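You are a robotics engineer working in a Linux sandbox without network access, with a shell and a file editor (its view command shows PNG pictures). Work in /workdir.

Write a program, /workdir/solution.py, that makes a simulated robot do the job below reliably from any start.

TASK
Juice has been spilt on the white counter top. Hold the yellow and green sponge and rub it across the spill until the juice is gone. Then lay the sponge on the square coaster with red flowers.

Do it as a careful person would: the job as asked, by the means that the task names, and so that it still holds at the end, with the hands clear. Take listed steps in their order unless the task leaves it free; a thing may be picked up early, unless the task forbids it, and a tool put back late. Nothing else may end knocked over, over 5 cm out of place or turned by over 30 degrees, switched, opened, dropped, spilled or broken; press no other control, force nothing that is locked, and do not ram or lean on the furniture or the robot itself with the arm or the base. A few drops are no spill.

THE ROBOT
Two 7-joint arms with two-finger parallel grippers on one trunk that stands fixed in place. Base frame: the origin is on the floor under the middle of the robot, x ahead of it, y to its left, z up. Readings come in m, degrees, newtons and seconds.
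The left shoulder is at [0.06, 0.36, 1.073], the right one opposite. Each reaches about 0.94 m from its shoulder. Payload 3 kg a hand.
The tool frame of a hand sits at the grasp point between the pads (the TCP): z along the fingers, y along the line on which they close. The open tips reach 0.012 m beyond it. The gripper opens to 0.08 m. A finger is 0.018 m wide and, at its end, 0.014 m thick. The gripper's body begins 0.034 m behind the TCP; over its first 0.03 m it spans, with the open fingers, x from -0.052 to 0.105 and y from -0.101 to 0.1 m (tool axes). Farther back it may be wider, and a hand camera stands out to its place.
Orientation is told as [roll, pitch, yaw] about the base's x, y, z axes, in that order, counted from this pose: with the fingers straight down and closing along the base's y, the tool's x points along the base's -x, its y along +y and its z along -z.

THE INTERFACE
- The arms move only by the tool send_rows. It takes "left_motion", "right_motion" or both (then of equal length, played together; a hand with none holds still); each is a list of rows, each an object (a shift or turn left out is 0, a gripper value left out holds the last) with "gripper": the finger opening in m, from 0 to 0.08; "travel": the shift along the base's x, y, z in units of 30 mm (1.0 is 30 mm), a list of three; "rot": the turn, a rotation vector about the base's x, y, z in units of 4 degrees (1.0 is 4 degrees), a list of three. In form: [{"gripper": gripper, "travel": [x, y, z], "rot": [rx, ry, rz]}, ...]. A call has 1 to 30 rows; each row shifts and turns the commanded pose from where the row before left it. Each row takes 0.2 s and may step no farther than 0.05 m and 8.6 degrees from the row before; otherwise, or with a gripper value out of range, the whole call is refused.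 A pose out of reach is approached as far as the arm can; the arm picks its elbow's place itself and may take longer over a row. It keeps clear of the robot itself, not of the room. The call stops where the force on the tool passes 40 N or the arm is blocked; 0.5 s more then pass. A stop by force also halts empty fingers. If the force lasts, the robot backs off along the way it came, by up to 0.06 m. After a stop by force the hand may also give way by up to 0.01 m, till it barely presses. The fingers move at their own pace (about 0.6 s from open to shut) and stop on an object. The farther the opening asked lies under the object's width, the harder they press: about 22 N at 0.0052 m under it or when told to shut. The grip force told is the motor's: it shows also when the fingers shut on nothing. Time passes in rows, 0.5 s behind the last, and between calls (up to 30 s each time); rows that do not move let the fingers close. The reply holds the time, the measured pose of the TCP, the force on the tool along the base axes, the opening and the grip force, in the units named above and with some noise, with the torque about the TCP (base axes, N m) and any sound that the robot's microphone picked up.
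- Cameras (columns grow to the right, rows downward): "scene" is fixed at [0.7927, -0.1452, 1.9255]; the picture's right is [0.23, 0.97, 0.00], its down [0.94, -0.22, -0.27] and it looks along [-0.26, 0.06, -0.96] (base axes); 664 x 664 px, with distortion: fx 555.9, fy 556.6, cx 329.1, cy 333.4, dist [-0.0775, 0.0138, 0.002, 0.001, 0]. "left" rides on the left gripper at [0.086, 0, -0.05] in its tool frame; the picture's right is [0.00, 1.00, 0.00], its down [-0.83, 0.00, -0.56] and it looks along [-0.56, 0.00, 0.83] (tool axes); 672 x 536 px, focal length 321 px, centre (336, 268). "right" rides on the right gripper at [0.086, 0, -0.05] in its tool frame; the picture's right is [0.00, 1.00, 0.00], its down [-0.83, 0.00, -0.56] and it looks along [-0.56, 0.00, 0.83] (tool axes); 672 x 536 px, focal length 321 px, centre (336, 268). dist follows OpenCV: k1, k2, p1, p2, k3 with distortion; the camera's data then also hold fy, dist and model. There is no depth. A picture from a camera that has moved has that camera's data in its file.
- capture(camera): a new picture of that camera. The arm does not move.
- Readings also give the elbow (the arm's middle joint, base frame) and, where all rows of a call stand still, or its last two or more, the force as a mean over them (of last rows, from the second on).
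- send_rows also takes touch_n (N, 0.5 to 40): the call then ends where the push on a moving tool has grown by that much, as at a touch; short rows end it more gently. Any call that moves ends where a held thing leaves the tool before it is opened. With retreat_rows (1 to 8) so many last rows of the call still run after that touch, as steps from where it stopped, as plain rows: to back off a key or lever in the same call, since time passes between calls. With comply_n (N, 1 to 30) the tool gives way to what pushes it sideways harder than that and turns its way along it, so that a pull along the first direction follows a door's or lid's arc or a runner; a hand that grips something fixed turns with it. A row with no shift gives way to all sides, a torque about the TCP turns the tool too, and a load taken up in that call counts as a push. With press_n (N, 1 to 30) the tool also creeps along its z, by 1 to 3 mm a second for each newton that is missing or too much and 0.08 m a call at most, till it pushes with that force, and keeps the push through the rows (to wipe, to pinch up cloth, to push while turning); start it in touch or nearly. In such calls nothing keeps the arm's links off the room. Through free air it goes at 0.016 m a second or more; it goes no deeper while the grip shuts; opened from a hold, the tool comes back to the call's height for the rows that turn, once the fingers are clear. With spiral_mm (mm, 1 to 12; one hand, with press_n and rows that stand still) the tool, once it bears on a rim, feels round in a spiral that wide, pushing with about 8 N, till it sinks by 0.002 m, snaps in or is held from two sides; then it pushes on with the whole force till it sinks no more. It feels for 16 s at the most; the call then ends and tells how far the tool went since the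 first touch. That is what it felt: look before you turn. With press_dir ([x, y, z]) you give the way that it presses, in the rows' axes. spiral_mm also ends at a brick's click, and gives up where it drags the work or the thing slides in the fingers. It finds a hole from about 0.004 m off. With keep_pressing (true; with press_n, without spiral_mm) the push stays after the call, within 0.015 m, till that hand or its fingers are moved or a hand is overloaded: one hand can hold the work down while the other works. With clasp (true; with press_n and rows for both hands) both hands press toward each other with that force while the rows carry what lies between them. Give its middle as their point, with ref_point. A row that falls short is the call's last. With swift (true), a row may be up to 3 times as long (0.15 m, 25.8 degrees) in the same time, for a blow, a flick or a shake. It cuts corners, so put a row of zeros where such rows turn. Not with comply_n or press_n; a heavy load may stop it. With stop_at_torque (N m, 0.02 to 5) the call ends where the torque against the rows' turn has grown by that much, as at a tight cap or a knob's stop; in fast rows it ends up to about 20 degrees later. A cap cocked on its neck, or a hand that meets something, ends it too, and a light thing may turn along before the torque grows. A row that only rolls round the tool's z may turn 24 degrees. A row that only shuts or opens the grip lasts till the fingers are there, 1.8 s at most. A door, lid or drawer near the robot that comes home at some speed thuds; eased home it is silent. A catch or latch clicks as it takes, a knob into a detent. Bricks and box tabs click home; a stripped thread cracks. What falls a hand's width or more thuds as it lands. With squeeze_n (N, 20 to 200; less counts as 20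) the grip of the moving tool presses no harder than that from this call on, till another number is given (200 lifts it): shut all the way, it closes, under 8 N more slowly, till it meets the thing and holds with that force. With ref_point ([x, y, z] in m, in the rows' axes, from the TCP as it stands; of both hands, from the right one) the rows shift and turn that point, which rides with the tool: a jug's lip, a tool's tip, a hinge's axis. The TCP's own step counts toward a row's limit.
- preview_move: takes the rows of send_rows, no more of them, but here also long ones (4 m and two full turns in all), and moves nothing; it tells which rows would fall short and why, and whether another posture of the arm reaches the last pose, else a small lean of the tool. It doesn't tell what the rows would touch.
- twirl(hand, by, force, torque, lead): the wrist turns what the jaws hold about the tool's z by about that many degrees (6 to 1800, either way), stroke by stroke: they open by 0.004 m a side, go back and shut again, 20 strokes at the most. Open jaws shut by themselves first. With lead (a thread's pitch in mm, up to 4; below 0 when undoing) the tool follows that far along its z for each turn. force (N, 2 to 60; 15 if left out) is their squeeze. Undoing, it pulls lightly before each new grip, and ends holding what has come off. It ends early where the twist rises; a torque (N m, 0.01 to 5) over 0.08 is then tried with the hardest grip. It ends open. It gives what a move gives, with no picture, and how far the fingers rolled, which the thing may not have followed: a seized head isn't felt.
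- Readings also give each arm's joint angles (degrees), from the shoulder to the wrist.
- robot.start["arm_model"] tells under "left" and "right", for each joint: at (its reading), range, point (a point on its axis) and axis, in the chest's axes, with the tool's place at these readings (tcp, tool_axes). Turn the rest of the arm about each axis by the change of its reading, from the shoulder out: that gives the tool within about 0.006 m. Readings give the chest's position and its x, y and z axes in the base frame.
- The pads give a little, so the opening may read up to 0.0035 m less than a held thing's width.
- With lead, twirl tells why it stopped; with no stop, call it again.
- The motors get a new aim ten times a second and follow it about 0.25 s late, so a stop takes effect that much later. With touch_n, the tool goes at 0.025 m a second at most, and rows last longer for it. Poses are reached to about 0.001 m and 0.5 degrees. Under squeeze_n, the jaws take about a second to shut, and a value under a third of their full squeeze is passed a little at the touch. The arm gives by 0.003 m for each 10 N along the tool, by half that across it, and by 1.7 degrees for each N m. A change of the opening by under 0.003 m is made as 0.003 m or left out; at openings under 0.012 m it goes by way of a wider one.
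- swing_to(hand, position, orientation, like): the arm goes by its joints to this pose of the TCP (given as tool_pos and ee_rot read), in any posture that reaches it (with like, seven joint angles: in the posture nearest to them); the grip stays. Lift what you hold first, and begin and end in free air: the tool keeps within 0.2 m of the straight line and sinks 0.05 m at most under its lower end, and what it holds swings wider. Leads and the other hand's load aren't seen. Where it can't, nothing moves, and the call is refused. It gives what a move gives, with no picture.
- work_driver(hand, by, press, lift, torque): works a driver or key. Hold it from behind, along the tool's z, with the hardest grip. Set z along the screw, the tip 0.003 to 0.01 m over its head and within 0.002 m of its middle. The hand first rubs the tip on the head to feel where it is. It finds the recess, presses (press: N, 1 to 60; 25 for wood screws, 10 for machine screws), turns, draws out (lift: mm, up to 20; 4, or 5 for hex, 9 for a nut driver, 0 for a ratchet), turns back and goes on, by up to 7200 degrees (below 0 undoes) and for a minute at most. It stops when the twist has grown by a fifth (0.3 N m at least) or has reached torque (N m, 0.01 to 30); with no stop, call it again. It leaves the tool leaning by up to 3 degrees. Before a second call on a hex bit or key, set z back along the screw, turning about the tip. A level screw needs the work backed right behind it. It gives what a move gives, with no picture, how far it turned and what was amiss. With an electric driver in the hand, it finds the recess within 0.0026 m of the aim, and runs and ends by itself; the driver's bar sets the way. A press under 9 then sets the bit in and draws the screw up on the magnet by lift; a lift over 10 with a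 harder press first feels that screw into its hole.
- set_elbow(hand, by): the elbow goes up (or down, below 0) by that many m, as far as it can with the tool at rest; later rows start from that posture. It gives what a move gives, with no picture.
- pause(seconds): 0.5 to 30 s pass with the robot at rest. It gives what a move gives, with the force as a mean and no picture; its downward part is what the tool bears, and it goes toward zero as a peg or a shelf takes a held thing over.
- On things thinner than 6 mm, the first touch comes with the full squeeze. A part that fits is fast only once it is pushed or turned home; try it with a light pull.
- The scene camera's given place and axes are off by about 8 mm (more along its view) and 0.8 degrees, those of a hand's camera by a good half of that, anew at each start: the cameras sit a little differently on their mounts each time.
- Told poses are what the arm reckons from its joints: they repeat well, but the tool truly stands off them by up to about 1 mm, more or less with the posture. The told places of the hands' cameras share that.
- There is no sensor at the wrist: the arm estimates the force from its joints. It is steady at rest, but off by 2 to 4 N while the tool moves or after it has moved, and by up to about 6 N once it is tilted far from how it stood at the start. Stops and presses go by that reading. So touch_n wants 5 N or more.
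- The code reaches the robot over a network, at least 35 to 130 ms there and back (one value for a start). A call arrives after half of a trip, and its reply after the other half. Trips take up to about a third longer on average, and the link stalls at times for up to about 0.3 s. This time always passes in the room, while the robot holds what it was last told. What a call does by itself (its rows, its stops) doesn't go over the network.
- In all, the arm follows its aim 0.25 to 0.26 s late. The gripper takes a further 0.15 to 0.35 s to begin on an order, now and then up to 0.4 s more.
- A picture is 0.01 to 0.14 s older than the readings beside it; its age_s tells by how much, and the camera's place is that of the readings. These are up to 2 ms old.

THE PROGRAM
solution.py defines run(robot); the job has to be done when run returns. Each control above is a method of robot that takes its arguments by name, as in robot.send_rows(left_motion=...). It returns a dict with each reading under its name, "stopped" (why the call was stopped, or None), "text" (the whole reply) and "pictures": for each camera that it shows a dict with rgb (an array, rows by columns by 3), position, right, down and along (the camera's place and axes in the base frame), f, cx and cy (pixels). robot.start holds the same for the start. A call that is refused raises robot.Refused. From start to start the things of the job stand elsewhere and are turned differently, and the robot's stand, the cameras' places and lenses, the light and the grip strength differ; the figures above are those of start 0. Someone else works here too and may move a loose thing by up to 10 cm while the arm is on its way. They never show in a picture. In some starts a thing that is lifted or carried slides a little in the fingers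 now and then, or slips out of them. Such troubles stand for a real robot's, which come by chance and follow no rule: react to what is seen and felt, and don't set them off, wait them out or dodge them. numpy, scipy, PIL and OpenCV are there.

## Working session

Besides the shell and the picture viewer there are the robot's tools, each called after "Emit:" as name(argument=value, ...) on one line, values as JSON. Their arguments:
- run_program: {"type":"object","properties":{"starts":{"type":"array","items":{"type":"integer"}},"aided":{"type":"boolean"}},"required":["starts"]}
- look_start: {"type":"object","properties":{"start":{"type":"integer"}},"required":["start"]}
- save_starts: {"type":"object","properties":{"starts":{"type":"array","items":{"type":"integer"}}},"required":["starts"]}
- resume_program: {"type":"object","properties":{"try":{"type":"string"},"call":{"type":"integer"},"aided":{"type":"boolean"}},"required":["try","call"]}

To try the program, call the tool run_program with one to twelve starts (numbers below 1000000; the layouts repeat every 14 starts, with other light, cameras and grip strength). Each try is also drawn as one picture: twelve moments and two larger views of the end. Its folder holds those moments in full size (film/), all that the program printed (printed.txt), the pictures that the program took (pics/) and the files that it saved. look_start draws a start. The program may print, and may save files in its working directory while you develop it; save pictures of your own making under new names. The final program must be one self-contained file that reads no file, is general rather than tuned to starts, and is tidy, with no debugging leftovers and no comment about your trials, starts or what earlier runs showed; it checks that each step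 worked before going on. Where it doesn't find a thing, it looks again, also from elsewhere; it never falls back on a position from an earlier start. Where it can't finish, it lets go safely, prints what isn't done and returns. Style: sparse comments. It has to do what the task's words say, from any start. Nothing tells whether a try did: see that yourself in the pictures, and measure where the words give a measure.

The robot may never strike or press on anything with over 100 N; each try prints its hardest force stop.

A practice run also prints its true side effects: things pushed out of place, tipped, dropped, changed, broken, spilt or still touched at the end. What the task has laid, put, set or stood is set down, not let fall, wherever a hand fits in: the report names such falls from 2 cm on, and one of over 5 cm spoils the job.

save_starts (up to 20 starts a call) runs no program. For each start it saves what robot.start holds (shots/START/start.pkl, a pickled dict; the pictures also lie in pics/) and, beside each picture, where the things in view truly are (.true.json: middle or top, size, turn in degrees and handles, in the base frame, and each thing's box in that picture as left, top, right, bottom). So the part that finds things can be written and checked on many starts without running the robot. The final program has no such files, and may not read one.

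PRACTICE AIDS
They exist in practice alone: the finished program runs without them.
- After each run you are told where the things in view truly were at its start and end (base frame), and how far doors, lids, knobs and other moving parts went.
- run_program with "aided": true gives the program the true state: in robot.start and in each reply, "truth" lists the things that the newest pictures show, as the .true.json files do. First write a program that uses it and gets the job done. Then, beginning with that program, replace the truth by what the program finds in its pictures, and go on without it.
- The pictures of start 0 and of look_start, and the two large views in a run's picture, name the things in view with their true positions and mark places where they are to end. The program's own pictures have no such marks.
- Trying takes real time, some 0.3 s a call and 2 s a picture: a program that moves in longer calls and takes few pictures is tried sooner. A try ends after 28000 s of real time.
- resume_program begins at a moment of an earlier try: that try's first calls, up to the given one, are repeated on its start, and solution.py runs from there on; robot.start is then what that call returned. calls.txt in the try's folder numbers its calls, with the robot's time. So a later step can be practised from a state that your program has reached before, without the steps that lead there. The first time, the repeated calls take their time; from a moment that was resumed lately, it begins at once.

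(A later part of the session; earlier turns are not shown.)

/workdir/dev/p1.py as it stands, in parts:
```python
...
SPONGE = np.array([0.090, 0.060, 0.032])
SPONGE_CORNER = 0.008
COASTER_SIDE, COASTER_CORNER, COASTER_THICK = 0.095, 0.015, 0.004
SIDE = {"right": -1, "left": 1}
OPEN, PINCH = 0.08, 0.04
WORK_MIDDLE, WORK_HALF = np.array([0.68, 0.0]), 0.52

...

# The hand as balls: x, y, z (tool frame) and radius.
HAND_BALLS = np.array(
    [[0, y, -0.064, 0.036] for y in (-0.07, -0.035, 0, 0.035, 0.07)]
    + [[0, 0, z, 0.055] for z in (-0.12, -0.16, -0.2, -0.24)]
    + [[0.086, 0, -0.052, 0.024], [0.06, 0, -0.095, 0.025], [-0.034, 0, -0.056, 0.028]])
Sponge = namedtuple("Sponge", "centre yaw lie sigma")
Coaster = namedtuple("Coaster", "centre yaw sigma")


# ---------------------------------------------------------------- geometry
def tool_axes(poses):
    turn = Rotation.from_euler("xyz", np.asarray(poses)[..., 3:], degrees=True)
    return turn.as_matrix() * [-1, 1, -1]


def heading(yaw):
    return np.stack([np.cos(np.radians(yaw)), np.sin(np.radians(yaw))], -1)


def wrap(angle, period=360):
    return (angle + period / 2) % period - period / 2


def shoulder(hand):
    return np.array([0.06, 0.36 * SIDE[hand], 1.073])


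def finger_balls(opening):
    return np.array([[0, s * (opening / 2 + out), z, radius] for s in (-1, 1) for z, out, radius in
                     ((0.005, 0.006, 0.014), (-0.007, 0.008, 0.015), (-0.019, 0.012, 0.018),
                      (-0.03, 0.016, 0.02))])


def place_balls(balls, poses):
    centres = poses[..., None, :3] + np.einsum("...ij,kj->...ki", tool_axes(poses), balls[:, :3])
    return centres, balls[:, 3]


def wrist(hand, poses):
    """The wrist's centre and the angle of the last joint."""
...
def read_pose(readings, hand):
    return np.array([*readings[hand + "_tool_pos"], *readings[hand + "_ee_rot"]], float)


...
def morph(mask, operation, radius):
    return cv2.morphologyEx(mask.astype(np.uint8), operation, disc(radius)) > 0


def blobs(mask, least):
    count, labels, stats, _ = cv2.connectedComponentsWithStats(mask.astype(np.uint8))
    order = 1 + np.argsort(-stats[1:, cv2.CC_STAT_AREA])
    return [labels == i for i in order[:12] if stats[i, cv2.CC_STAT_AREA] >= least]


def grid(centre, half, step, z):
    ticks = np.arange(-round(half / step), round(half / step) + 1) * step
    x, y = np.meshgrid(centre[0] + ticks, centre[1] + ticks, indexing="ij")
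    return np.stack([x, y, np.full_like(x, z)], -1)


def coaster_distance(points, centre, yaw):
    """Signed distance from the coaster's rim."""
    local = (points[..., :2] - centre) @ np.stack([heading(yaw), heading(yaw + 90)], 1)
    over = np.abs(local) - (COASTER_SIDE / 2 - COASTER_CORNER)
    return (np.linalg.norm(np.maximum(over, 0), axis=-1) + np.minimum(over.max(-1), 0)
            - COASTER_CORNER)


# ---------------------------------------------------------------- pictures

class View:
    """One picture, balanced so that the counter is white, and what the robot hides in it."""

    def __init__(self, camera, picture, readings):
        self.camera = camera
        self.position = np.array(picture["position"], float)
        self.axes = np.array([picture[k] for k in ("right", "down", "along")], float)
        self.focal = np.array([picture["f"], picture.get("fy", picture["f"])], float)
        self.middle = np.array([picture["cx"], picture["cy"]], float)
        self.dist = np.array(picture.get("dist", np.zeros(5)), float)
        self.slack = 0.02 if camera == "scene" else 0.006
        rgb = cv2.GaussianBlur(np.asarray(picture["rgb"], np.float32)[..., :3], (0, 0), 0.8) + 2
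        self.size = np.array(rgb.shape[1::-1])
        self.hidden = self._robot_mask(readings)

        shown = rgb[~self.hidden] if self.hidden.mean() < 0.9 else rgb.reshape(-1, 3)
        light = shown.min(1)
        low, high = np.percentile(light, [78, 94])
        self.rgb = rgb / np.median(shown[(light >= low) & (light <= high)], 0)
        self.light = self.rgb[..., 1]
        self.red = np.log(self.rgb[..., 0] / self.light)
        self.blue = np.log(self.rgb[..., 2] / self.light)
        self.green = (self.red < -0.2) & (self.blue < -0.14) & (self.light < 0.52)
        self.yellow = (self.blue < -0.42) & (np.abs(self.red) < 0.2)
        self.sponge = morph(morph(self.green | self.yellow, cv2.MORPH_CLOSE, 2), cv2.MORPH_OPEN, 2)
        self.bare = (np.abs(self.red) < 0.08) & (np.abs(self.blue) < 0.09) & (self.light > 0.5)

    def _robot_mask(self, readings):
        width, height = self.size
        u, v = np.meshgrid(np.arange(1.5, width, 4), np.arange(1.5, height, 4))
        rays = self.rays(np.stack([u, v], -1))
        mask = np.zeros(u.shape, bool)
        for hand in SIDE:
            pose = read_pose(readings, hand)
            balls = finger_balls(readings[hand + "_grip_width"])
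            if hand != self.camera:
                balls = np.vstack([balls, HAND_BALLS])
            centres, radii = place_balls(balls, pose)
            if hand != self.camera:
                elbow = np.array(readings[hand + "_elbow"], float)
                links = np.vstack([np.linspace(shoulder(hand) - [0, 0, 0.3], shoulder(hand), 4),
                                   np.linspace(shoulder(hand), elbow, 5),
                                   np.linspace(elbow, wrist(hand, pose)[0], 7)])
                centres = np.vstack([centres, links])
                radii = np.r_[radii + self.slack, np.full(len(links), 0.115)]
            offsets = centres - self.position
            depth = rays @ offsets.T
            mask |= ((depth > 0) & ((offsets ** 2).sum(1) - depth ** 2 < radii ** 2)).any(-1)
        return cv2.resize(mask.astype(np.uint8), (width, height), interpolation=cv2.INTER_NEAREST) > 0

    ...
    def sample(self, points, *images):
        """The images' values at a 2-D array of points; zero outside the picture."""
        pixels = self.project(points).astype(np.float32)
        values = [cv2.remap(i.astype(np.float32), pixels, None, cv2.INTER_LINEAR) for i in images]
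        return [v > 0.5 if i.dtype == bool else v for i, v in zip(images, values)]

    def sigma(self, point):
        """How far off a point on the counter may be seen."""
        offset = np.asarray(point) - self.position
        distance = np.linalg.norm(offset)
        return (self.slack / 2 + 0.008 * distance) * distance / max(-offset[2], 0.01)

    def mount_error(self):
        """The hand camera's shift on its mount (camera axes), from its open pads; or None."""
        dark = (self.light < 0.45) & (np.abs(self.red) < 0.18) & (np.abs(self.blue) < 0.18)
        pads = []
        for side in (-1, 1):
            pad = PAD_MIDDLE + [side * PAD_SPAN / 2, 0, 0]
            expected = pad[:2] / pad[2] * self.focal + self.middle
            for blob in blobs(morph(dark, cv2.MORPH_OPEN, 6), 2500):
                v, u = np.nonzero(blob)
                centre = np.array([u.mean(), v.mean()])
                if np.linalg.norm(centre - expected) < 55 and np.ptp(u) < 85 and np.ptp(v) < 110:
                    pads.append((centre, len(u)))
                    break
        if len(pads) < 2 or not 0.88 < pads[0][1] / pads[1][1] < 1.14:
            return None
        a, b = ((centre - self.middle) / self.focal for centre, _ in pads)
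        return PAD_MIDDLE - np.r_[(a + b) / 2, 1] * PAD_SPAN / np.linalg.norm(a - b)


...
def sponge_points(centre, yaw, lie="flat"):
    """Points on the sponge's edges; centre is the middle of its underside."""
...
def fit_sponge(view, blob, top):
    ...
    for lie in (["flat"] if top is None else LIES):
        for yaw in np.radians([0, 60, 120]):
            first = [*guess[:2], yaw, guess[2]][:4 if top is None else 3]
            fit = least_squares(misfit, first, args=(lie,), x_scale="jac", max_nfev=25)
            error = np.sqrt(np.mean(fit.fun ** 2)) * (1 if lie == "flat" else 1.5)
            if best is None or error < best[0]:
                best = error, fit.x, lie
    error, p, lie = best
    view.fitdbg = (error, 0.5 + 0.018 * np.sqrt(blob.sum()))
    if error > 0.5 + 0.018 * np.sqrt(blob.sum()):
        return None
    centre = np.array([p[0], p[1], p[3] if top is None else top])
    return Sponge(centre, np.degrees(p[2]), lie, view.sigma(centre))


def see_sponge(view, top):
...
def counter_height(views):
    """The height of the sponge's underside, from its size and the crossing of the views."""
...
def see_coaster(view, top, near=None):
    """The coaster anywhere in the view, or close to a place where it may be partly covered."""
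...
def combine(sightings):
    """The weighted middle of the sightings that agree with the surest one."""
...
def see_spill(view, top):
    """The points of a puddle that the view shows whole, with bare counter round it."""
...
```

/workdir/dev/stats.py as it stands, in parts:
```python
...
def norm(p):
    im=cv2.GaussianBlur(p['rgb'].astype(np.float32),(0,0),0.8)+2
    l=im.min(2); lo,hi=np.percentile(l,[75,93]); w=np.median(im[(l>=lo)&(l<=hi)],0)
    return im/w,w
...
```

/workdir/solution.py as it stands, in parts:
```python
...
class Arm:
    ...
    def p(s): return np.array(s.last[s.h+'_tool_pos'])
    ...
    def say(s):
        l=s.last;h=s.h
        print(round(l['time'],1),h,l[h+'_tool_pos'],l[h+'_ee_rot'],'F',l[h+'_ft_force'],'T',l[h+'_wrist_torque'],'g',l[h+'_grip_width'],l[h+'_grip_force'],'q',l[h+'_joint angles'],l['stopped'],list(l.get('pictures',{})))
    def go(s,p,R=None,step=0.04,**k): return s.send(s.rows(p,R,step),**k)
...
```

```bash
cd /workdir/dev; python3 - <<'EOF'
s=open('p1.py').read()
s=s.replace('SPONGE_CORNER = 0.008','SPONGE_CORNER = 0.005')
s=s.replace('''    view.fitdbg = (error, 0.5 + 0.018 * np.sqrt(blob.sum()))
    if error > 0.5 + 0.018 * np.sqrt(blob.sum()):''','''    if error > 0.7 + 0.025 * np.sqrt(blob.sum()):''')
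s=s.replace('''    def __init__(self, camera, picture, readings):
        self.camera = camera
        self.position = np.array(picture["position"], float)
        self.axes = np.array([picture[k] for k in ("right", "down", "along")], float)
''','''    def __init__(self, camera, picture, readings, shift=None):
        self.camera, self.shot = camera, (camera, picture, readings)
        self.axes = np.array([picture[k] for k in ("right", "down", "along")], float)
        self.position = np.array(picture["position"], float)
        self.slack = 0.03 if camera == "scene" else 0.007
        if shift is not None:
            self.position += shift @ self.axes
            self.slack /= 3
''')
s=s.replace('''        self.slack = 0.02 if camera == "scene" else 0.006
''','')
s=s.replace("radii = np.r_[radii + self.slack, np.full(len(links), 0.115)]","radii = np.r_[radii + 0.005 + self.slack / 2, np.full(len(links), 0.115)]")
s=s.replace('''    def mount_error(self):''','''    def clutter(self, top):
        """Large coloured things other than the sponge, the juice and the floor."""
        per_metre = self.focal[0] / (1.2 * max(self.position[2] - top, 0.15))
        mask = ((self.red < -0.09) | (self.red > 0.28)) & (self.light + self.rgb[..., 0] > 0.5)
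        mask &= ~morph(self.sponge, cv2.MORPH_DILATE, 4) & ~self.hidden
        mask = morph(morph(mask, cv2.MORPH_OPEN, 1), cv2.MORPH_CLOSE, 0.012 * per_metre)
        mask = sum(blobs(mask, 0.003 * per_metre ** 2), np.zeros_like(mask))
        mask = ndimage.binary_fill_holes(mask)
        return morph(mask, cv2.MORPH_DILATE, (self.slack + 0.002) * per_metre)

    def mount_error(self):''')
s=s.replace('''Coaster = namedtuple("Coaster", "centre yaw sigma")
''','''Coaster = namedtuple("Coaster", "centre yaw sigma")
Grip = namedtuple("Grip", "hand pitch ahead")
''')
s=s.replace('''WORK_MIDDLE, WORK_HALF''','''CARRY, HOVER, PRESS, TIP_GAP = 0.028, 0.10, 0.004, 0.008
WORK_MIDDLE, WORK_HALF''',1)
s=s.replace('''# The hand as balls''','''# Pitch of the hand, and how far the sponge's middle lies ahead of the TCP. Leaning adds reach.
# The camera sticks out on one side, so a steep lean needs the hand turned half round (pitch > 0).
LEANS = [(0, 0.0), (-10, 0.0), (-19, 0.006), (20, -0.004), (30, -0.01), (36, -0.016), (41, -0.021)]
BARRED = 100.0

# The hand as balls''')
s+='''

def see_residue(view, spill, coaster, top):
    """Juice left at and round the spill, and the share of that area that the view shows."""
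    step = 0.001
    points = grid(spill.mean(0), np.ptp(spill, axis=0).max() / 2 + 0.07, step, top)
    other = morph(view.sponge, cv2.MORPH_DILATE, 6) | view.hidden | view.clutter(top)
    warmth, red, shown = view.sample(points, view.red - view.blue, view.red, ~other)
    shown = morph(shown, cv2.MORPH_ERODE, 3)
    if coaster:
        shown &= coaster_distance(points, coaster.centre, coaster.yaw) > 0.008 + 2 * view.sigma(points[0, 0])
    marks = np.zeros(shown.shape, bool)
    marks[tuple(np.rint((spill - points[0, 0, :2]) / step).astype(int).T)] = True
    away = ndimage.distance_transform_edt(~marks) * step
    if not shown.any():
        return np.empty((0, 2)), 0.0
    warmth = cv2.GaussianBlur(warmth, (0, 0), 1) - np.median(warmth[shown])
    wet = shown & (away < 0.05) & (warmth > 0.09) & (red > np.median(red[shown]) + 0.025)
    return points[morph(wet, cv2.MORPH_OPEN, 1)][:, :2], shown[away < 0.008].mean()


# ---------------------------------------------------------------- planning

class Room:
    """What stands on the counter, carved from a block of cells, and where the counter is bare."""
    STEP = 0.01

    def __init__(self, top):
        self.top = top
        self.floor_plan = grid(WORK_MIDDLE, WORK_HALF, self.STEP, top)
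        self.origin = self.floor_plan[0, 0] + [0, 0, 0.015]
        self.cells = self.floor_plan[:, :, None] + np.outer(0.015 + self.STEP * np.arange(26), [0, 0, 1])
        self.solid = np.zeros(self.cells.shape[:3], bool)
        self.bare = np.zeros(self.cells.shape[:2], bool)
        self.distance = np.ones(self.solid.shape)

    def update(self, views):
        votes, free = np.zeros(self.solid.shape), np.zeros_like(self.solid)
        bare, warm = np.zeros_like(self.bare), np.zeros_like(self.bare)
        for view in views:
            clutter = view.clutter(self.top)
            seen = view.sample(self.cells.reshape(len(self.cells), -1, 3), clutter, ~clutter & ~view.hidden)
            votes += seen[0].reshape(votes.shape)
            free |= seen[1].reshape(votes.shape)
            open_view = ~clutter & ~view.hidden
            tinted = cv2.GaussianBlur(view.red - view.blue, (0, 0), 2) > 0.06
            tinted &= ~morph(view.sponge, cv2.MORPH_DILATE, 8)
            seen = view.sample(self.floor_plan, (view.bare | view.sponge) & open_view, tinted & open_view)
            bare, warm = bare | seen[0], warm | seen[1]
        self.solid = (self.solid | (votes >= 2)) & ~free
        self.bare = (self.bare | bare) & ~warm
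        if self.solid.any():
            self.distance = ndimage.distance_transform_edt(~self.solid, self.STEP)

    def gap(self, centres, radii):
        index = np.moveaxis((centres - self.origin) / self.STEP, -1, 0)
        above = np.maximum(index[2] - self.solid.shape[2] + 1, 0) * self.STEP
        distance = ndimage.map_coordinates(self.distance, index, order=1, mode="nearest")
        return (np.hypot(distance, above) - radii).min(-1)

    def bare_round(self, places):
        """The radius of bare counter round each place."""
        index = np.moveaxis((places - self.origin[:2]) / self.STEP, -1, 0)
        radius = ndimage.distance_transform_edt(morph(self.bare, cv2.MORPH_CLOSE, 1), self.STEP)
        return ndimage.map_coordinates(radius, index, order=1)

    def strain(self, hand, poses):
        """A cost for poses near the end of the reach, of the wrist's turn, or near the clutter."""
        centre, last_joint = wrist(hand, poses)
        stretch = np.linalg.norm(shoulder(hand) - centre, axis=-1)
        forearm = centre[..., None, :] + (shoulder(hand) - centre)[..., None, :] * [[0], [0.1], [0.2]]
        gap = np.minimum(self.gap(*place_balls(np.vstack([HAND_BALLS, finger_balls(0.07)]), poses)),
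                         self.gap(forearm, 0.07))
        twist = np.maximum(-185 - last_joint, last_joint - 95)
        excess = np.maximum([(stretch - 0.675) / 0.02, (0.04 - gap) / 0.018, twist / 10], 0)
        return (excess ** 2).sum(0) + BARRED * ((stretch > 0.713) | (gap < -0.004) | (twist > 16))


def all_yaws(hand, step):
    return -SIDE[hand] * np.arange(-150.0, 290.0, step)


def grip_pose(grip, places, yaws, z):
    """The pose that has the held sponge's middle over a place and its underside at z."""
    places, yaws = np.asarray(places)[..., :2], np.asarray(yaws, float)
    flat = places - grip.ahead * heading(yaws)
    lean = np.radians(abs(grip.pitch))
    poses = np.zeros(flat.shape[:-1] + (6,))
    poses[..., :2], poses[..., 4], poses[..., 5] = flat, grip.pitch, yaws
    poses[..., 2] = z + TIP_GAP + 0.012 * np.cos(lean) + 0.009 * np.sin(lean)
    return poses


def raised(pose, height):
    return pose + [0, 0, height, 0, 0, 0]


def drawn_back(pose, height):
    """The pose lifted by a height, half along the fingers."""
    fingers = tool_axes(pose)[:, 2]
    return pose + np.r_[0.5 * height * fingers[:2] / fingers[2], height, 0, 0, 0]


def strokes(wet, yaw):
    """A zigzag of the sponge's middle that sweeps the wet points with some overlap."""
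    frame = np.stack([heading(yaw), heading(yaw + 90)])
    low, high = (wet @ frame.T).min(0), (wet @ frame.T).max(0)
    spread = max((high[0] - low[0]) / 2 - 0.016, 0.006)
    lanes = (low[0] + high[0]) / 2 + np.linspace(-spread, spread, 1 + int(np.ceil(spread / 0.015)))
    half = max((high[1] - low[1]) / 2 + 0.008, 0.03)
    ends = (low[1] + high[1]) / 2 + np.array([-half, half])
    return np.array([(a, b) for i, a in enumerate(lanes) for b in ends[::(-1) ** i]]) @ frame


def between(waypoints, step, turn):
    """The poses along straight legs, no more than a step and a turn apart."""
    poses = [waypoints[0]]
    for a, b in zip(waypoints, waypoints[1:]):
        count = max(np.linalg.norm(b[:3] - a[:3]) / step, np.linalg.norm(b[3:] - a[3:]) / turn, 1)
        poses += list(np.linspace(a, b, int(np.ceil(count)) + 1)[1:])
    return np.array(poses)


def rows_along(poses):
    turns = Rotation.from_euler("xyz", poses[:, 3:], degrees=True)
    turns = (turns[1:] * turns[:-1].inv()).as_rotvec(degrees=True)
    return [{"travel": (shift / 0.03).tolist(), "rot": (turn / 4).tolist()}
            for shift, turn in zip(np.diff(poses[:, :3], axis=0), turns)]


def parking(hand):
    return np.array([0.34, 0.45 * SIDE[hand], 1.33, 0, -12, -48 * SIDE[hand]])
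'''
open('p1.py','w').write(s)
EOF
cat > p2.py <<'EOF'


# ---------------------------------------------------------------- the robot

class Setback(Exception):
    """A step did not work out; the job goes on from a fresh look."""


class Body:
    """Checked moves and calibrated pictures."""

    def __init__(self, robot):
        self.robot, self.readings = robot, robot.start
        self.aim = {hand: read_pose(robot.start, hand) for hand in SIDE}
        self.shifts = {camera: [] for camera in ("scene", *SIDE)}

    def pose(self, hand):
        pose = read_pose(self.readings, hand)
        pose[5] = self.aim[hand][5] + wrap(pose[5] - self.aim[hand][5])
        return pose

    def send(self, hand, rows, **options):
        try:
            self.readings = self.robot.send_rows(**{hand + "_motion": rows}, **options)
        except self.robot.Refused as refusal:
            raise Setback(f"a move was refused: {refusal}")
        log(self.readings, hand)
        return self.readings["stopped"]

    def off_aim(self, hand, slack):
        error = self.pose(hand) - self.aim[hand]
        return np.linalg.norm(error[:3]) > slack or np.abs(error[3:]).max() > 3

    def move(self, hand, *waypoints, step=0.04, slack=0.005, **options):
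        for _ in range(2):
            poses = between([self.aim[hand], *waypoints], step, 8)
            for first in range(0, len(poses) - 1, 30):
                part = poses[first:first + 31]
                stopped = self.send(hand, rows_along(part), **options)
                if stopped:
                    yaws = part[np.argmin(np.linalg.norm(part[:, :3] - self.pose(hand)[:3], axis=1)), 5]
                    self.aim[hand][5] = (part[0, 5] + yaws + part[-1, 5]) / 3
                    self.aim[hand] = self.pose(hand)
                    raise Setback(stopped)
                self.aim[hand] = part[-1].copy()
            if not self.off_aim(hand, slack):
                return
            self.aim[hand], waypoints = self.pose(hand), waypoints[-1:]
        raise Setback(f"the {hand} hand did not get to its place")

    def can_follow(self, hand, waypoints):
        rows = rows_along(between([self.aim[hand], *waypoints], 0.25, 45))
        try:
            text = self.robot.preview_move(**{hand + "_motion": rows[:30]})["text"]
            if "fall short" in text: print("  preview:", text[:200])
            return "fall short" not in text
        except self.robot.Refused:
            return False

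    def set_fingers(self, hand, opening):
        self.send(hand, [{"gripper": opening}] + [{}] * 3)

    def holds(self, hand):
        return self.readings[hand + "_grip_force"] > 2 and 0.02 < self.readings[hand + "_grip_width"] < 0.066

    def lift_force(self, hand):
        self.send(hand, [{}] * 3)
        return self.readings[hand + "_ft_force"][2]

    def view(self, camera, picture, readings):
        shifts = self.shifts[camera]
        view = View(camera, picture, readings, np.median(shifts, 0) if shifts else None)
        if camera in SIDE and len(shifts) < 5 and readings[camera + "_grip_width"] > OPEN - 0.001:
            shift = view.mount_error()
            if shift is not None:
                shifts.append(shift)
                print("  mount", camera, np.round(shift * 1000, 1))
                view = View(camera, picture, readings, np.median(shifts, 0))
        return view

    def look(self, *cameras):
        return [self.view(c, self.robot.capture(camera=c)["pictures"][c], self.readings)
                for c in cameras or self.shifts]


def log(r, h):
    print("   ", round(r["time"], 1), h, r[h + "_tool_pos"], r[h + "_ee_rot"], "F", r[h + "_ft_force"], "g",
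          r[h + "_grip_width"], r[h + "_grip_force"], "q4", r[h + "_joint angles"][3], "q7", r[h + "_joint angles"][6], r["stopped"] or "")


# ---------------------------------------------------------------- the job

class Job(Body):
    def __init__(self, robot):
        super().__init__(robot)
        self.hand = "right"
        self.grip = None
        self.top, self.top_measured = None, False
        self.room = self.spill = self.wet = self.coaster = None
        self.survey_views = []
        self.passes = 0
        self.laid = False

    # ---- getting about

    def travel(self, goal, then=()):
        """Go to a pose by the clearest of a few routes, if the arm can go on from there."""
        start = self.aim[self.hand]
        inward = np.r_[shoulder(self.hand)[:2] - (start[:2] + goal[:2]) / 2, 0, 0, 0, 0]
        inward /= np.linalg.norm(inward)
        middle = (start + goal) / 2
        routes = [[goal], [np.r_[start[:3], goal[3:]], goal], [np.r_[goal[:3], start[3:]], goal]]
        for way in (middle + 0.05 * inward, middle + 0.12 * inward):
            if not self.grip:
                routes.append([raised(way, 0.1), goal])
            elif self.room.bare_round(way[None, :2])[0] > 0.06:
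                routes.append([way, goal])
        costs = [self.room.strain(self.hand, between([start, *route], 0.02, 8)).sum()
                 + 3 * (len(route) - 1) for route in routes]
        for index in np.argsort(costs)[:3]:
            if self.can_follow(self.hand, [*routes[index], *then]):
                self.move(self.hand, *routes[index], step=0.03 if self.grip else 0.045)
                if self.grip:
                    self.check_hold()
                return True
        return False

    def park(self, hand):
        if np.abs(self.aim[hand] - parking(hand)).max() < 0.02:
            return
        rise = np.clip(1.17 - self.aim[hand][2], 0.01, 0.15)
        self.move(hand, drawn_back(self.aim[hand], rise), parking(hand), step=0.045, slack=0.01)

    def use(self, hand):
        if hand != self.hand:
            self.park(self.hand)
            self.hand = hand

    def look_down_on(self, place, distance=0.27):
        """Bring the working hand's camera over a place; its view, or None."""
        poses = np.array([[0, 0, 0, 0, pitch, yaw] for pitch in (0, 25) for yaw in all_yaws(self.hand, 15)])
        camera = np.array([0.086, 0, -0.05]) + distance * np.array([-0.45, 0, 0.89])
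        poses[:, :3] = np.r_[place[:2], self.top] - tool_axes(poses) @ camera
        costs = self.room.strain(self.hand, poses) + np.abs(poses[:, 5] - self.aim[self.hand][5]) / 60
        for index in np.argsort(costs)[:3]:
            if costs[index] < BARRED and self.travel(poses[index]):
                return self.look(self.hand)[0]
        return None

    def search(self):
        """Fresh sets of views: from where the hands are, from the parking places, from over the counter."""
        yield self.look()
        for hand in SIDE:
            self.park(hand)
        yield self.look()
        for hand, x, y in (("right", 0.85, -0.3), ("right", 0.65, -0.1), ("right", 0.8, 0.05),
                           ("right", 0.45, 0.1), ("left", 0.7, 0.15)):
            self.use(hand)
            view = self.look_down_on((x, y), 0.42)
            if view:
                yield [view, *self.look("scene")]

    # ---- finding things

    def survey(self):
        first = [self.view(c, p, self.robot.start) for c, p in self.robot.start["pictures"].items()]
        for hand in SIDE:
            self.park(hand)
        views = self.look()
        self.top = counter_height(first) if counter_height(views) is None else counter_height(views)
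        self.room = Room(self.top or 0.9)
        if self.top is None:
            self.top = self.room.top
            for views in self.search():
                if counter_height(views):
                    self.top = counter_height(views)
                    break
            else:
                raise Setback("the sponge is nowhere to be seen")
        self.survey_views = first + views
        if not self.locate_spill():
            for views in self.search():
                self.survey_views += views
                if self.locate_spill():
                    break
            else:
                raise Setback("no spill is to be seen")
        self.align_scene()
        self.room = Room(self.top)
        self.room.update(self.survey_views)
        if not self.update_coaster(self.survey_views[::-1]):
            any(self.update_coaster(views) for views in self.search())
        self.wet = self.spill
        print("survey", self.top, self.spill.mean(0), len(self.spill), self.coaster)

    def locate_spill(self):
        found = [(view.sigma([*spill.mean(0), self.top]), spill) for view in self.survey_views
                 if (spill := see_spill(view, self.top)) is not None]
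        if found:
            whole = 0.85 * np.median([len(spill) for _, spill in found])
            self.spill = min((f for f in found if len(f[1]) >= whole), key=lambda f: f[0])[1]
        return bool(found)

    def align_scene(self):
        """Shift the scene camera so that it sees the spill where the hand cameras do."""
        spills = [(view, spill) for view in self.survey_views
                  if (spill := see_spill(view, self.top)) is not None]
        if any(view.camera in SIDE for view, _ in spills):
            self.shifts["scene"] = [view.axes @ np.r_[self.spill.mean(0) - spill.mean(0), 0]
                                    for view, spill in spills if view.camera == "scene"]
        self.survey_views = [self.view(*view.shot) for view in self.survey_views]

    def update_coaster(self, views):
        found = [see_coaster(view, self.top) for view in views]
        near = combine(found) or self.coaster
        if near:
            found = [f or see_coaster(view, self.top, near.centre) for f, view in zip(found, views)]
        print("  coaster", [(v.camera, f and np.round(f.centre, 3).tolist(), f and round(f.sigma, 4), np.round(v.dbg, 2).tolist()) for f, v in zip(found, views)])
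        seen = combine(found)
        if seen and self.coaster and np.linalg.norm(seen.centre - self.coaster.centre) < 2.5 * seen.sigma:
            seen = combine([seen, self.coaster._replace(sigma=1.3 * self.coaster.sigma)])
        self.coaster = seen or self.coaster
        return seen is not None

    def find_sponge(self):
        for views in self.search():
            sponge = combine([see_sponge(view, self.top) for view in views])
            if sponge:
                return sponge
        raise Setback("the sponge is nowhere to be seen")

    def sponge_from_close(self):
        view = self.look(self.hand)[0]
        if not self.top_measured:
            sponge = see_sponge(view, None)
            if sponge and abs(sponge.centre[2] - self.top) < 0.04 and view.position[2] - self.top < 0.26:
                self.top, self.top_measured = sponge.centre[2], True
                self.survey_views = [self.view(*v.shot) for v in self.survey_views]
                self.locate_spill()
                self.wet = self.spill
                print("top", self.top, self.spill.mean(0))
        sponge = see_sponge(view, self.top)
        print("  close", sponge, see_sponge(view, None))
        return sponge

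    # ---- choosing poses

    def wipe_options(self, grip):
        """Costs, and the poses of the strokes, for each yaw."""
        options = []
        for yaw in all_yaws(grip.hand, 10):
            places = strokes(self.wet, yaw)
            poses = grip_pose(grip, places, yaw, self.top)
            cost = self.room.strain(grip.hand, poses).max()
            if self.coaster:
                swept = sponge_points([0, 0, 0], yaw)[None, :, :2] + places[:, None]
                gap = coaster_distance(swept, self.coaster.centre, self.coaster.yaw).min()
                cost += min(max(0.012 - gap, 0) / 0.01, 3) ** 2
            options.append((cost, poses))
        return options

    def lay_options(self, grip, place, z, square_to=None):
        yaws = all_yaws(grip.hand, 5)
        inward = shoulder(grip.hand)[:2] - place
        options = []
        for short in (0, 0.006):
            poses = grip_pose(grip, place + short * inward / np.linalg.norm(inward), yaws, z)
            costs = self.room.strain(grip.hand, poses) + 300 * short
            if square_to is not None:
                costs += (wrap(yaws - square_to, 90) / 35) ** 2
            options += zip(costs, poses)
        return options

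    def coaster_options(self, grip):
        return self.lay_options(grip, self.coaster.centre, self.top + COASTER_THICK, self.coaster.yaw)

    def ranked(self, options):
        """The best few options that are not barred, with a liking for small turns."""
        yaw = self.aim[self.hand][5]
        options = sorted(options, key=lambda o: o[0] + abs(np.ravel(o[1])[5] - yaw) / 90)
        return [poses for cost, poses in options if cost < BARRED][:12:3]

    def grasp_options(self, sponge):
        """Grips and grasp poses, best first, counting the steps that the grip has to serve."""
        options = []
        for hand in SIDE:
            for lean in LEANS:
                grip = Grip(hand, *lean)
                later = abs(grip.pitch) / 25 + 0.5 * (grip.pitch > 0) + (hand != self.hand)
                if self.wet is not None:
                    later += min(min(cost for cost, _ in self.wipe_options(grip)), 30)
                if self.coaster:
                    cost = min(cost for cost, _ in self.coaster_options(grip))
                    later += min(cost, 12 if self.wet is not None else 50)
                for skew in (0, -9, 9):
                    yaws = wrap(sponge.yaw, 180) + skew + np.array([-360, -180, 0, 180, 360])
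                    poses = grip_pose(grip, sponge.centre, yaws, sponge.centre[2])
                    costs = self.room.strain(hand, poses) + abs(skew) / 6
                    turns = np.abs(poses[:, 4:] - self.aim[hand][4:]).sum(1)
                    options += [(cost + later + min(turn, 15) / 15, grip, pose)
                                for cost, turn, pose in zip(costs, turns, poses) if cost < BARRED]
        options.sort(key=lambda o: o[0])
        print("  options", [(round(c, 1), g.hand, g.pitch, round(p[5])) for c, g, p in options[:4]])
        return [option[1:] for option in options]

    # ---- the steps

    def resting(self, sponge):
        """The sponge with the height of what it lies on."""
        on_coaster = self.coaster and coaster_distance(sponge.centre, *self.coaster[:2]) < 0
        return sponge._replace(centre=np.r_[sponge.centre[:2], self.top + COASTER_THICK * bool(on_coaster)])

    def pick_up(self):
        sponge, close = self.find_sponge(), False
        for _ in range(10):
            sponge = self.resting(sponge)
            options = self.grasp_options(sponge) if sponge.lie == "flat" else []
            if close and options and options[0][0].hand == self.hand:
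                grip, pose = options[0]
                offset = self.aim[self.hand] - drawn_back(pose, self.aim[self.hand][2] - pose[2])
                if np.linalg.norm(offset[:2]) < 0.03 and np.abs(offset[3:]).max() < 15:
                    low = self.aim[self.hand][2] - pose[2] < HOVER / 2
                    if low and np.linalg.norm(offset[:2]) < 0.008 and np.abs(offset[3:]).max() < 5:
                        return self.close_on(grip, pose)
                    self.move(self.hand, drawn_back(pose, 0.038), step=0.025)
                    sponge = self.sponge_from_close() or self.back_off_and_find()
                    continue
            self.rise()
            for grip, pose in options[:6]:
                self.use(grip.hand)
                if self.travel(drawn_back(pose, HOVER), [pose]):
                    break
            else:
                self.nudge(sponge)
            sponge = self.sponge_from_close()
            close = sponge is not None
            sponge = sponge or self.find_sponge()
        raise Setback("the hand could not be brought over the sponge")

    def back_off_and_find(self):
        self.rise()
        return self.find_sponge()

    def rise(self):
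        missing = self.top + HOVER + 0.02 - self.aim[self.hand][2]
        if missing > 0.01:
            self.move(self.hand, drawn_back(self.aim[self.hand], missing), step=0.025)

    def close_on(self, grip, pose):
        self.move(self.hand, drawn_back(pose, 0.03), step=0.02)
        self.move(self.hand, pose, step=0.005, touch_n=9)
        self.set_fingers(self.hand, PINCH)
        if not self.holds(self.hand):
            raise Setback("the fingers did not catch the sponge")
        self.grip, self.laid = grip, False
        self.look(self.hand)
        self.move(self.hand, raised(pose, CARRY), step=0.012)
        self.check_hold()

    def check_hold(self):
        if not self.holds(self.hand):
            raise Setback("the sponge slipped out")
        self.look(self.hand)

    def nudge(self, sponge):
        raise Setback("the sponge is out of reach")

    def wipe(self):
        for poses in self.ranked(self.wipe_options(self.grip)):
            if self.travel(raised(poses[0], CARRY), poses):
                break
        else:
            raise Setback("the spill is out of reach with this grip")
        self.move(self.hand, raised(poses[0], 0.006), step=0.01)
        free = self.lift_force(self.hand)
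        for depth in (PRESS, PRESS + 0.0015, PRESS + 0.003):
            self.move(self.hand, raised(poses[0], -depth), step=0.004, slack=0.008)
            if self.lift_force(self.hand) - free > 3:
                break
        there = raised(poses, -depth)
        self.move(self.hand, *there[1:], *there[-2::-1], step=0.015, slack=0.008)
        self.move(self.hand, raised(poses[0], CARRY), step=0.012)
        self.passes += 1
        self.check_hold()

    def stand_aside(self):
        """Carry the sponge off the spill, over bare counter."""
        yaw = self.aim[self.hand][5]
        inward = shoulder(self.hand)[:2] - self.spill.mean(0)
        ways = heading(np.arange(0, 360, 15))
        places = self.spill.mean(0) + ways * (np.ptp(self.spill, axis=0).max() / 2 + 0.10)
        poses = grip_pose(self.grip, places, yaw, self.top + CARRY)
        costs = (self.room.strain(self.hand, poses) - 2 * ways @ inward
                 + 200 * np.maximum(0.06 - self.room.bare_round(places), 0))
        self.travel(poses[np.argmin(costs)])

    def judge_spill(self, views):
        """Note what is still wet. Returns whether a view showed the whole place."""
        seen = [see_residue(view, self.spill, self.coaster, self.top) for view in views]
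        print("  residue", [(v.camera, len(w), round(s, 2)) for v, (w, s) in zip(views, seen)])
        left = [wet for wet, shown in seen if len(wet) >= 12 and shown > 0.3]
        self.wet = np.vstack(left) if left else None
        return any(shown > 0.95 for _, shown in seen)

    def set_down(self, pose):
        self.move(self.hand, raised(pose, 0.008), step=0.01)
        self.move(self.hand, raised(pose, -0.001), step=0.004, slack=0.007)
        held = self.holds(self.hand)
        self.grip = None
        self.set_fingers(self.hand, OPEN)
        self.rise()
        if not held:
            raise Setback("the sponge slipped out")

    def lay(self):
        for _ in range(8):
            if self.coaster is None:
                raise Setback("the coaster is nowhere to be seen")
            here = self.aim[self.hand]
            for pose in self.ranked(self.coaster_options(self.grip)):
                way = pose[:2] - here[:2]
                distance = np.linalg.norm(way)
                if distance < 0.012 and abs(pose[5] - here[5]) < 11:
                    self.move(self.hand, raised(pose, CARRY - COASTER_THICK), step=0.01)
                    self.set_down(pose)
                    return True
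                goal = raised(pose, CARRY - COASTER_THICK)
                if distance > 0.13:
                    goal[:2] -= 0.085 * way / distance
                if self.travel(goal, [pose]):
                    break
            else:
                return self.change_grip()
            self.update_coaster(self.look())
        raise Setback("the sponge could not be brought over the coaster")

    def change_grip(self):
        """Set the sponge down on the wiped place, to take it anew."""
        for pose in self.ranked(self.lay_options(self.grip, self.spill.mean(0), self.top)):
            if self.travel(raised(pose, CARRY), [pose]):
                self.set_down(pose)
                return False
        raise Setback("the coaster is out of reach with this grip")

    def check_laid(self):
        views = self.look()
        own = next(view for view in views if view.camera == self.hand)
        sponge = see_sponge(own, self.top + COASTER_THICK)
        if not self.update_coaster(views) or sponge is None:
            raise Setback("the sponge is not seen on the coaster")
        miss = np.linalg.norm(sponge.centre[:2] - self.coaster.centre)
        print("laid", sponge, self.coaster, miss)
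        if miss > 0.015 or sponge.lie != "flat":
            raise Setback(f"the sponge lies {miss:.3f} m off the coaster's middle")
        self.laid = True

    def let_go(self):
        """Leave the working hand open and above the counter, with the sponge set down."""
        if self.grip and self.holds(self.hand):
            self.set_down(np.r_[self.aim[self.hand][:2], grip_pose(self.grip, (0, 0), 0, self.top)[2],
                                self.aim[self.hand][3:]])
        self.grip = None
        self.set_fingers(self.hand, OPEN)
        if self.top:
            self.rise()

    def advance(self):
        """Do the next open step. Returns whether the whole job is done."""
        if self.spill is None:
            self.survey()
        elif self.laid and self.wet is None:
            view = self.look_down_on(self.spill.mean(0))
            if not (view and self.judge_spill([view])) and self.wet is None:
                any(self.judge_spill(views) or self.wet is not None for views in self.search())
            return self.wet is None
        elif not self.grip:
            self.pick_up()
        elif self.wet is not None:
            self.wipe()
            self.stand_aside()
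            views = self.look()
            self.update_coaster(views)
            self.judge_spill(views)
        elif self.lay():
            self.check_laid()
        return False


def run(robot):
    job = Job(robot)
    done, trouble = False, False
    for _ in range(24):
        try:
            if trouble:
                trouble = False
                job.let_go()
            done = job.advance()
        except Setback as setback:
            print("Setback:", setback)
            trouble = True
        if done:
            break
    try:
        if not done:
            job.let_go()
        job.park(job.hand)
    except Setback as setback:
        print("Could not clear the hand:", setback)
    print("Done." if done else "Not done.")
EOF
cat > build.sh <<'EOF'
cd /workdir/dev; cat p1.py p2.py > ../solution.py; python3 -m pyflakes ../solution.py 2>/dev/null; python3 -c "import ast;ast.parse(open('../solution.py').read())"
EOF
sh build.sh
```

```text
(no output)
```

Emit:
run_program(starts=[3,6])

```text
start 3: the program ran to its end; ended at 85 s after 64 calls; force stops 0; side effects: none; picture: runs/006_start3/film.png
truly, at the start (base frame, m): sponge middle [0.592, -0.119, 0.926]; floral coaster middle [0.378, 0.1, 0.912], turned -41.0 degrees; gumball machine lid middle [0.688, 0.439, 1.107], turned -123.0 degrees; tape end middle [0.589, 0.348, 1.016], its own corners [[0.627, 0.335, 1.032], [0.566, 0.38, 1.003], [0.551, 0.36, 1.003], [0.612, 0.315, 1.032]], 100% lying open; tape hub middle [0.639, 0.311, 0.989], turned 54.0 degrees; tape roll middle [0.639, 0.311, 0.988], turned 54.0 degrees; gumball middle [0.697, 0.399, 1.028], turned -45.0 degrees; gumball middle [0.681, 0.404, 1.021], turned -45.0 degrees; gumball middle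 [0.695, 0.414, 1.031], turned -45.0 degrees; gumball middle [0.667, 0.41, 1.022], turned -45.0 degrees; gumball middle [0.71, 0.407, 1.027], turned -45.0 degrees; gumball middle [0.657, 0.422, 1.021], turned -45.0 degrees; gumball middle [0.699, 0.409, 1.017], turned -45.0 degrees; gumball middle [0.706, 0.424, 1.03], turned -45.0 degrees; gumball middle [0.725, 0.42, 1.033], turned -45.0 degrees; gumball middle [0.695, 0.434, 1.033], turned -45.0 degrees
truly, at the end (base frame, m): sponge middle [0.378, 0.104, 0.931]; floral coaster middle [0.378, 0.099, 0.912], turned -40.0 degrees; gumball machine lid middle [0.688, 0.439, 1.107], turned -123.0 degrees; tape end middle [0.589, 0.348, 1.016], its own corners [[0.627, 0.335, 1.032], [0.566, 0.38, 1.003], [0.551, 0.36, 1.003], [0.612, 0.315, 1.032]], 100% lying open; gumball middle [0.652, 0.455, 1.026], turned -45.0 degrees; gumball middle [0.661, 0.467, 1.025], turned -45.0 degrees; gumball middle [0.656, 0.442, 1.02], turned -45.0 degrees; gumball middle [0.657, 0.422, 1.021], turned -45.0 degrees; gumball middle [0.671, 0.463, 1.035], turned -45.0 degrees; gumball middle [0.668, 0.443, 1.029], turned -45.0 degrees; gumball middle [0.674, 0.477, 1.03], turned -45.0 degrees
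truly, parts that move: left cupboard door turns from 0 (shut) to 108 (open) degrees: 0 at the start, 0 to 0 on the way, 0 at the end; tear bar turns from 0 (shut) to 35 (open) degrees: -0.4 at the start, -0.4 to -0.4 on the way, -0.4 at the end
 q4 78.9 q7 7.4 
    53.3 right [0.6913, 0.0083, 0.9299] [0.4, -10.3, 30.2] F [-1.1, 1.4, 3.9] g 0.0415 7.0 q4 91.2 q7 5.3 
    54.4 right [0.6919, 0.0062, 0.9623] [0.3, -10.1, 30.0] F [0.6, 1.3, -0.9] g 0.0412 7.3 q4 90.2 q7 5.0 
    56.2 right [0.562, -0.0151, 0.9626] [0.3, -10.2, 30.0] F [-0.7, -0.6, -0.7] g 0.0412 6.6 q4 121.0 q7 9.3 
  coaster [('scene', [0.38, 0.1], np.float64(0.0127), [0.92, 0.12, 1.0]), ('right', None, None, [0.0, 0.0, 0.0]), ('left', [0.376, 0.109], np.float64(0.0083), [0.7, 0.1, 1.0])]
  residue [('scene', 0, np.float64(1.0)), ('right', 0, np.float64(0.0)), ('left', 0, np.float64(1.0))]
    60.7 right [0.4492, 0.0589, 0.9623] [0.2, -9.9, 44.9] F [-1.1, 0.4, 0.1] g 0.0412 6.8 q4 128.6 q7 6.6 
  coaster [('scene', [0.38, 0.1], np.float64(0.0127), [0.76, 0.03, 1.0]), ('right', [0.378, 0.098], np.float64(0.0081), [0.27, 0.12, 0.61]), ('left', [0.376, 0.109], np.float64(0.0083), [0.73, 0.1, 1.0])]
    64.8 right [0.3778, 0.1047, 0.9626] [0.0, -10.0, 44.9] F [-0.8, 0.4, 0.1] g 0.0412 6.5 q4 130.2 q7 17.7 
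  coaster [('scene', None, None, [0.09, 0.0, 0.86]), ('right', [0.377, 0.101], np.float64(0.0064), [0.29, 0.0, 0.19]), ('left', [0.377, 0.109], np.float64(0.0127), [0.39, 0.01, 0.25])]
    68.9 right [0.3771, 0.1038, 0.9625] [0.2, -10.0, 44.9] F [0.2, -0.3, 0.6] g 0.0412 6.9 q4 130.5 q7 17.4 
    69.8 right [0.3772, 0.104, 0.9467] [0.1, -10.0, 44.9] F [-1.5, 1.1, -0.2] g 0.0412 7.1 q4 130.9 q7 18.7 
    71.0 right [0.3772, 0.1033, 0.9386] [0.2, -10.0, 44.9] F [-2.3, 1.0, 1.9] g 0.0412 7.1 q4 131.2 q7 19.3 
    72.7 right [0.3773, 0.1033, 0.9373] [0.2, -10.0, 44.9] F [-2.6, 0.9, 0.2] g 0.08 0.1 q4 131.2 q7 19.4 
    74.1 right [0.3712, 0.0976, 1.0331] [0.2, -10.0, 44.9] F [-1.3, -0.1, -1.5] g 0.08 0.0 q4 128.7 q7 12.5 
  coaster [('scene', None, None, [-0.01, 0.0, 0.76]), ('right', [0.378, 0.101], np.float64(0.0043), [0.43, 0.0, 0.06]), ('left', [0.377, 0.108], np.float64(0.0192), [0.26, 0.0, 0.01])]
laid Sponge(centre=array([0.37713069, 0.10466765, 0.91564306]), yaw=np.float64(44.481238817760435), lie='flat', sigma=np.float64(0.0031163311865278188)) Coaster(centre=array([0.37782991, 0.10146719]), yaw=np.int64(48), sigma=np.float64(0.0042868015494363365)) 0.0032759489385515415
    80.1 right [0.6595, 0.0304, 1.1029] [0.5, -0.1, 45.2] F [-0.4, 0.3, -1.0] g 0.08 0.0 q4 69.2 q7 -8.3 
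  residue [('right', 0, np.float64(1.0))]
    84.8 right [0.3403, -0.4496, 1.331] [0.4, -12.1, 48.1] F [-1.1, 0.7, -1.4] g 0.08 0.0 q4 120.8 q7 -57.0 
Done.

start 6: the program ran to its end; ended at 142 s after 107 calls; force stops 0; side effects: none; picture: runs/006_start6/film.png
truly, at the start (base frame, m): sponge middle [0.953, -0.254, 0.926]; floral coaster middle [0.533, 0.152, 0.912], turned -166.0 degrees; tape end middle [0.66, 0.348, 1.016], its own corners [[0.697, 0.336, 1.032], [0.636, 0.381, 1.003], [0.621, 0.361, 1.003], [0.682, 0.316, 1.032]], 100% lying open; tape hub middle [0.709, 0.311, 0.989], turned 54.0 degrees; tape roll middle [0.709, 0.311, 0.988], turned 54.0 degrees; tape dispenser middle [0.704, 0.315, 0.961], turned -36.0 degrees; gumball middle [0.738, 0.411, 1.022], turned -45.0 degrees; gumball middle [0.728, 0.422, 1.021], turned -45.0 degrees; gumball middle [0.751, 0.404, 1.021], turned -45.0 degrees; gumball machine lid middle [0.759, 0.44, 1.107], turned -123.0 degrees; gumball middle [0.767, 0.399, 1.028], turned -45.0 degrees; gumball middle [0.743, 0.42, 1.011], turned -45.0 degrees; gumball middle [0.766, 0.415, 1.031], turned -45.0 degrees; gumball middle [0.727, 0.442, 1.02], turned -45.0 degrees; gumball middle [0.734, 0.432, 1.011], turned -45.0 degrees; gumball middle [0.738, 0.443, 1.029], turned -45.0 degrees
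truly, at the end (base frame, m): sponge middle [0.532, 0.151, 0.931]; floral coaster middle [0.533, 0.152, 0.912], turned -166.0 degrees
truly, parts that move: top left unit drawer slides from 0 (shut) to 475 (open) mm: 0 at the start, 0 to 0 on the way, 0 at the end; tear bar turns from 0 (shut) to 35 (open) degrees: -0.4 at the start, -0.4 to -0.4 on the way, -0.4 at the end; second left unit drawer slides from 0 (shut) to 475 (open) mm: 0 at the start, 0 to 0 on the way, 0 at the end
.0984, 0.9327] [0.2, 41.1, -170.3] F [-0.9, -1.9, 2.5] g 0.0413 7.5 q4 82.4 q7 -122.6 
    109.9 right [0.7434, 0.1002, 0.9627] [0.0, 41.0, -170.2] F [-3.2, -0.7, -1.6] g 0.0411 6.0 q4 82.7 q7 -124.8 
    112.0 right [0.6069, -0.0199, 0.9626] [0.0, 41.2, -170.2] F [0.1, 1.3, -0.4] g 0.0411 5.9 q4 123.7 q7 -96.8 
  coaster [('scene', [0.535, 0.146], np.float64(0.0149), [0.7, 0.13, 1.0]), ('right', None, None, [0.22, 0.01, 0.11]), ('left', [0.523, 0.158], np.float64(0.0086), [0.65, 0.09, 1.0])]
  residue [('scene', 0, np.float64(1.0)), ('right', 0, np.float64(0.9)), ('left', 0, np.float64(1.0))]
    116.6 right [0.5515, 0.0749, 0.9639] [0.1, 41.1, -170.3] F [0.0, 1.2, -2.2] g 0.0411 5.6 q4 120.3 q7 -91.5 
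  coaster [('scene', None, None, [0.23, 0.0, 0.9]), ('right', [0.533, 0.148], np.float64(0.0041), [0.41, 0.07, 0.66]), ('left', [0.523, 0.157], np.float64(0.0086), [0.69, 0.1, 1.0])]
    120.9 right [0.5096, 0.1471, 0.9628] [0.2, 41.1, -170.2] F [0.4, 0.4, -2.0] g 0.0411 5.6 q4 115.0 q7 -90.7 
  coaster [('scene', [0.537, 0.146], np.float64(0.0324), [0.28, 0.01, 0.18]), ('right', None, None, [0.12, 0.0, 0.01]), ('left', [0.52, 0.156], np.float64(0.0199), [0.26, 0.0, 0.15])]
    125.0 right [0.5096, 0.147, 0.963] [0.1, 41.1, -170.2] F [0.4, 0.3, -1.9] g 0.0411 5.8 q4 115.1 q7 -90.6 
    125.9 right [0.5093, 0.1471, 0.9476] [0.1, 41.1, -170.2] F [0.4, 2.9, 0.1] g 0.0411 6.3 q4 114.9 q7 -88.4 
    127.0 right [0.5088, 0.1475, 0.9397] [0.0, 41.2, -170.2] F [-0.6, 1.5, 4.0] g 0.0413 6.6 q4 114.7 q7 -87.1 
    128.8 right [0.5096, 0.1477, 0.9382] [0.0, 41.2, -170.2] F [-1.0, 1.5, 0.4] g 0.08 0.2 q4 114.6 q7 -87.0 
    130.5 right [0.4686, 0.1396, 1.0321] [0.0, 41.2, -170.2] F [-1.1, 1.5, -0.4] g 0.08 0.0 q4 120.2 q7 -93.1 
  coaster [('scene', [0.535, 0.147], np.float64(0.0297), [0.3, 0.0, 0.02]), ('right', [0.531, 0.153], np.float64(0.007), [0.25, 0.0, 0.06]), ('left', [0.523, 0.156], np.float64(0.0199), [0.26, 0.0, 0.03])]
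laid Sponge(centre=array([0.53033588, 0.15208467, 0.91636557]), yaw=np.float64(9.119897458290101), lie='flat', sigma=np.float64(0.0029111401787681474)) Coaster(centre=array([0.53050123, 0.15159031]), yaw=np.int64(14), sigma=np.float64(0.006972478117388033)) 0.0005212819184887531
    136.3 right [0.7028, 0.0399, 1.0987] [-0.1, 24.7, -165.1] F [0.9, 0.8, 0.8] g 0.08 0.1 q4 87.9 q7 -160.8 
  residue [('right', 0, np.float64(1.0))]
    142.0 right [0.3396, -0.4493, 1.3296] [0.2, -11.8, 47.9] F [-0.5, 0.8, 1.3] g 0.08 0.0 q4 121.0 q7 -45.6 
Done.
```

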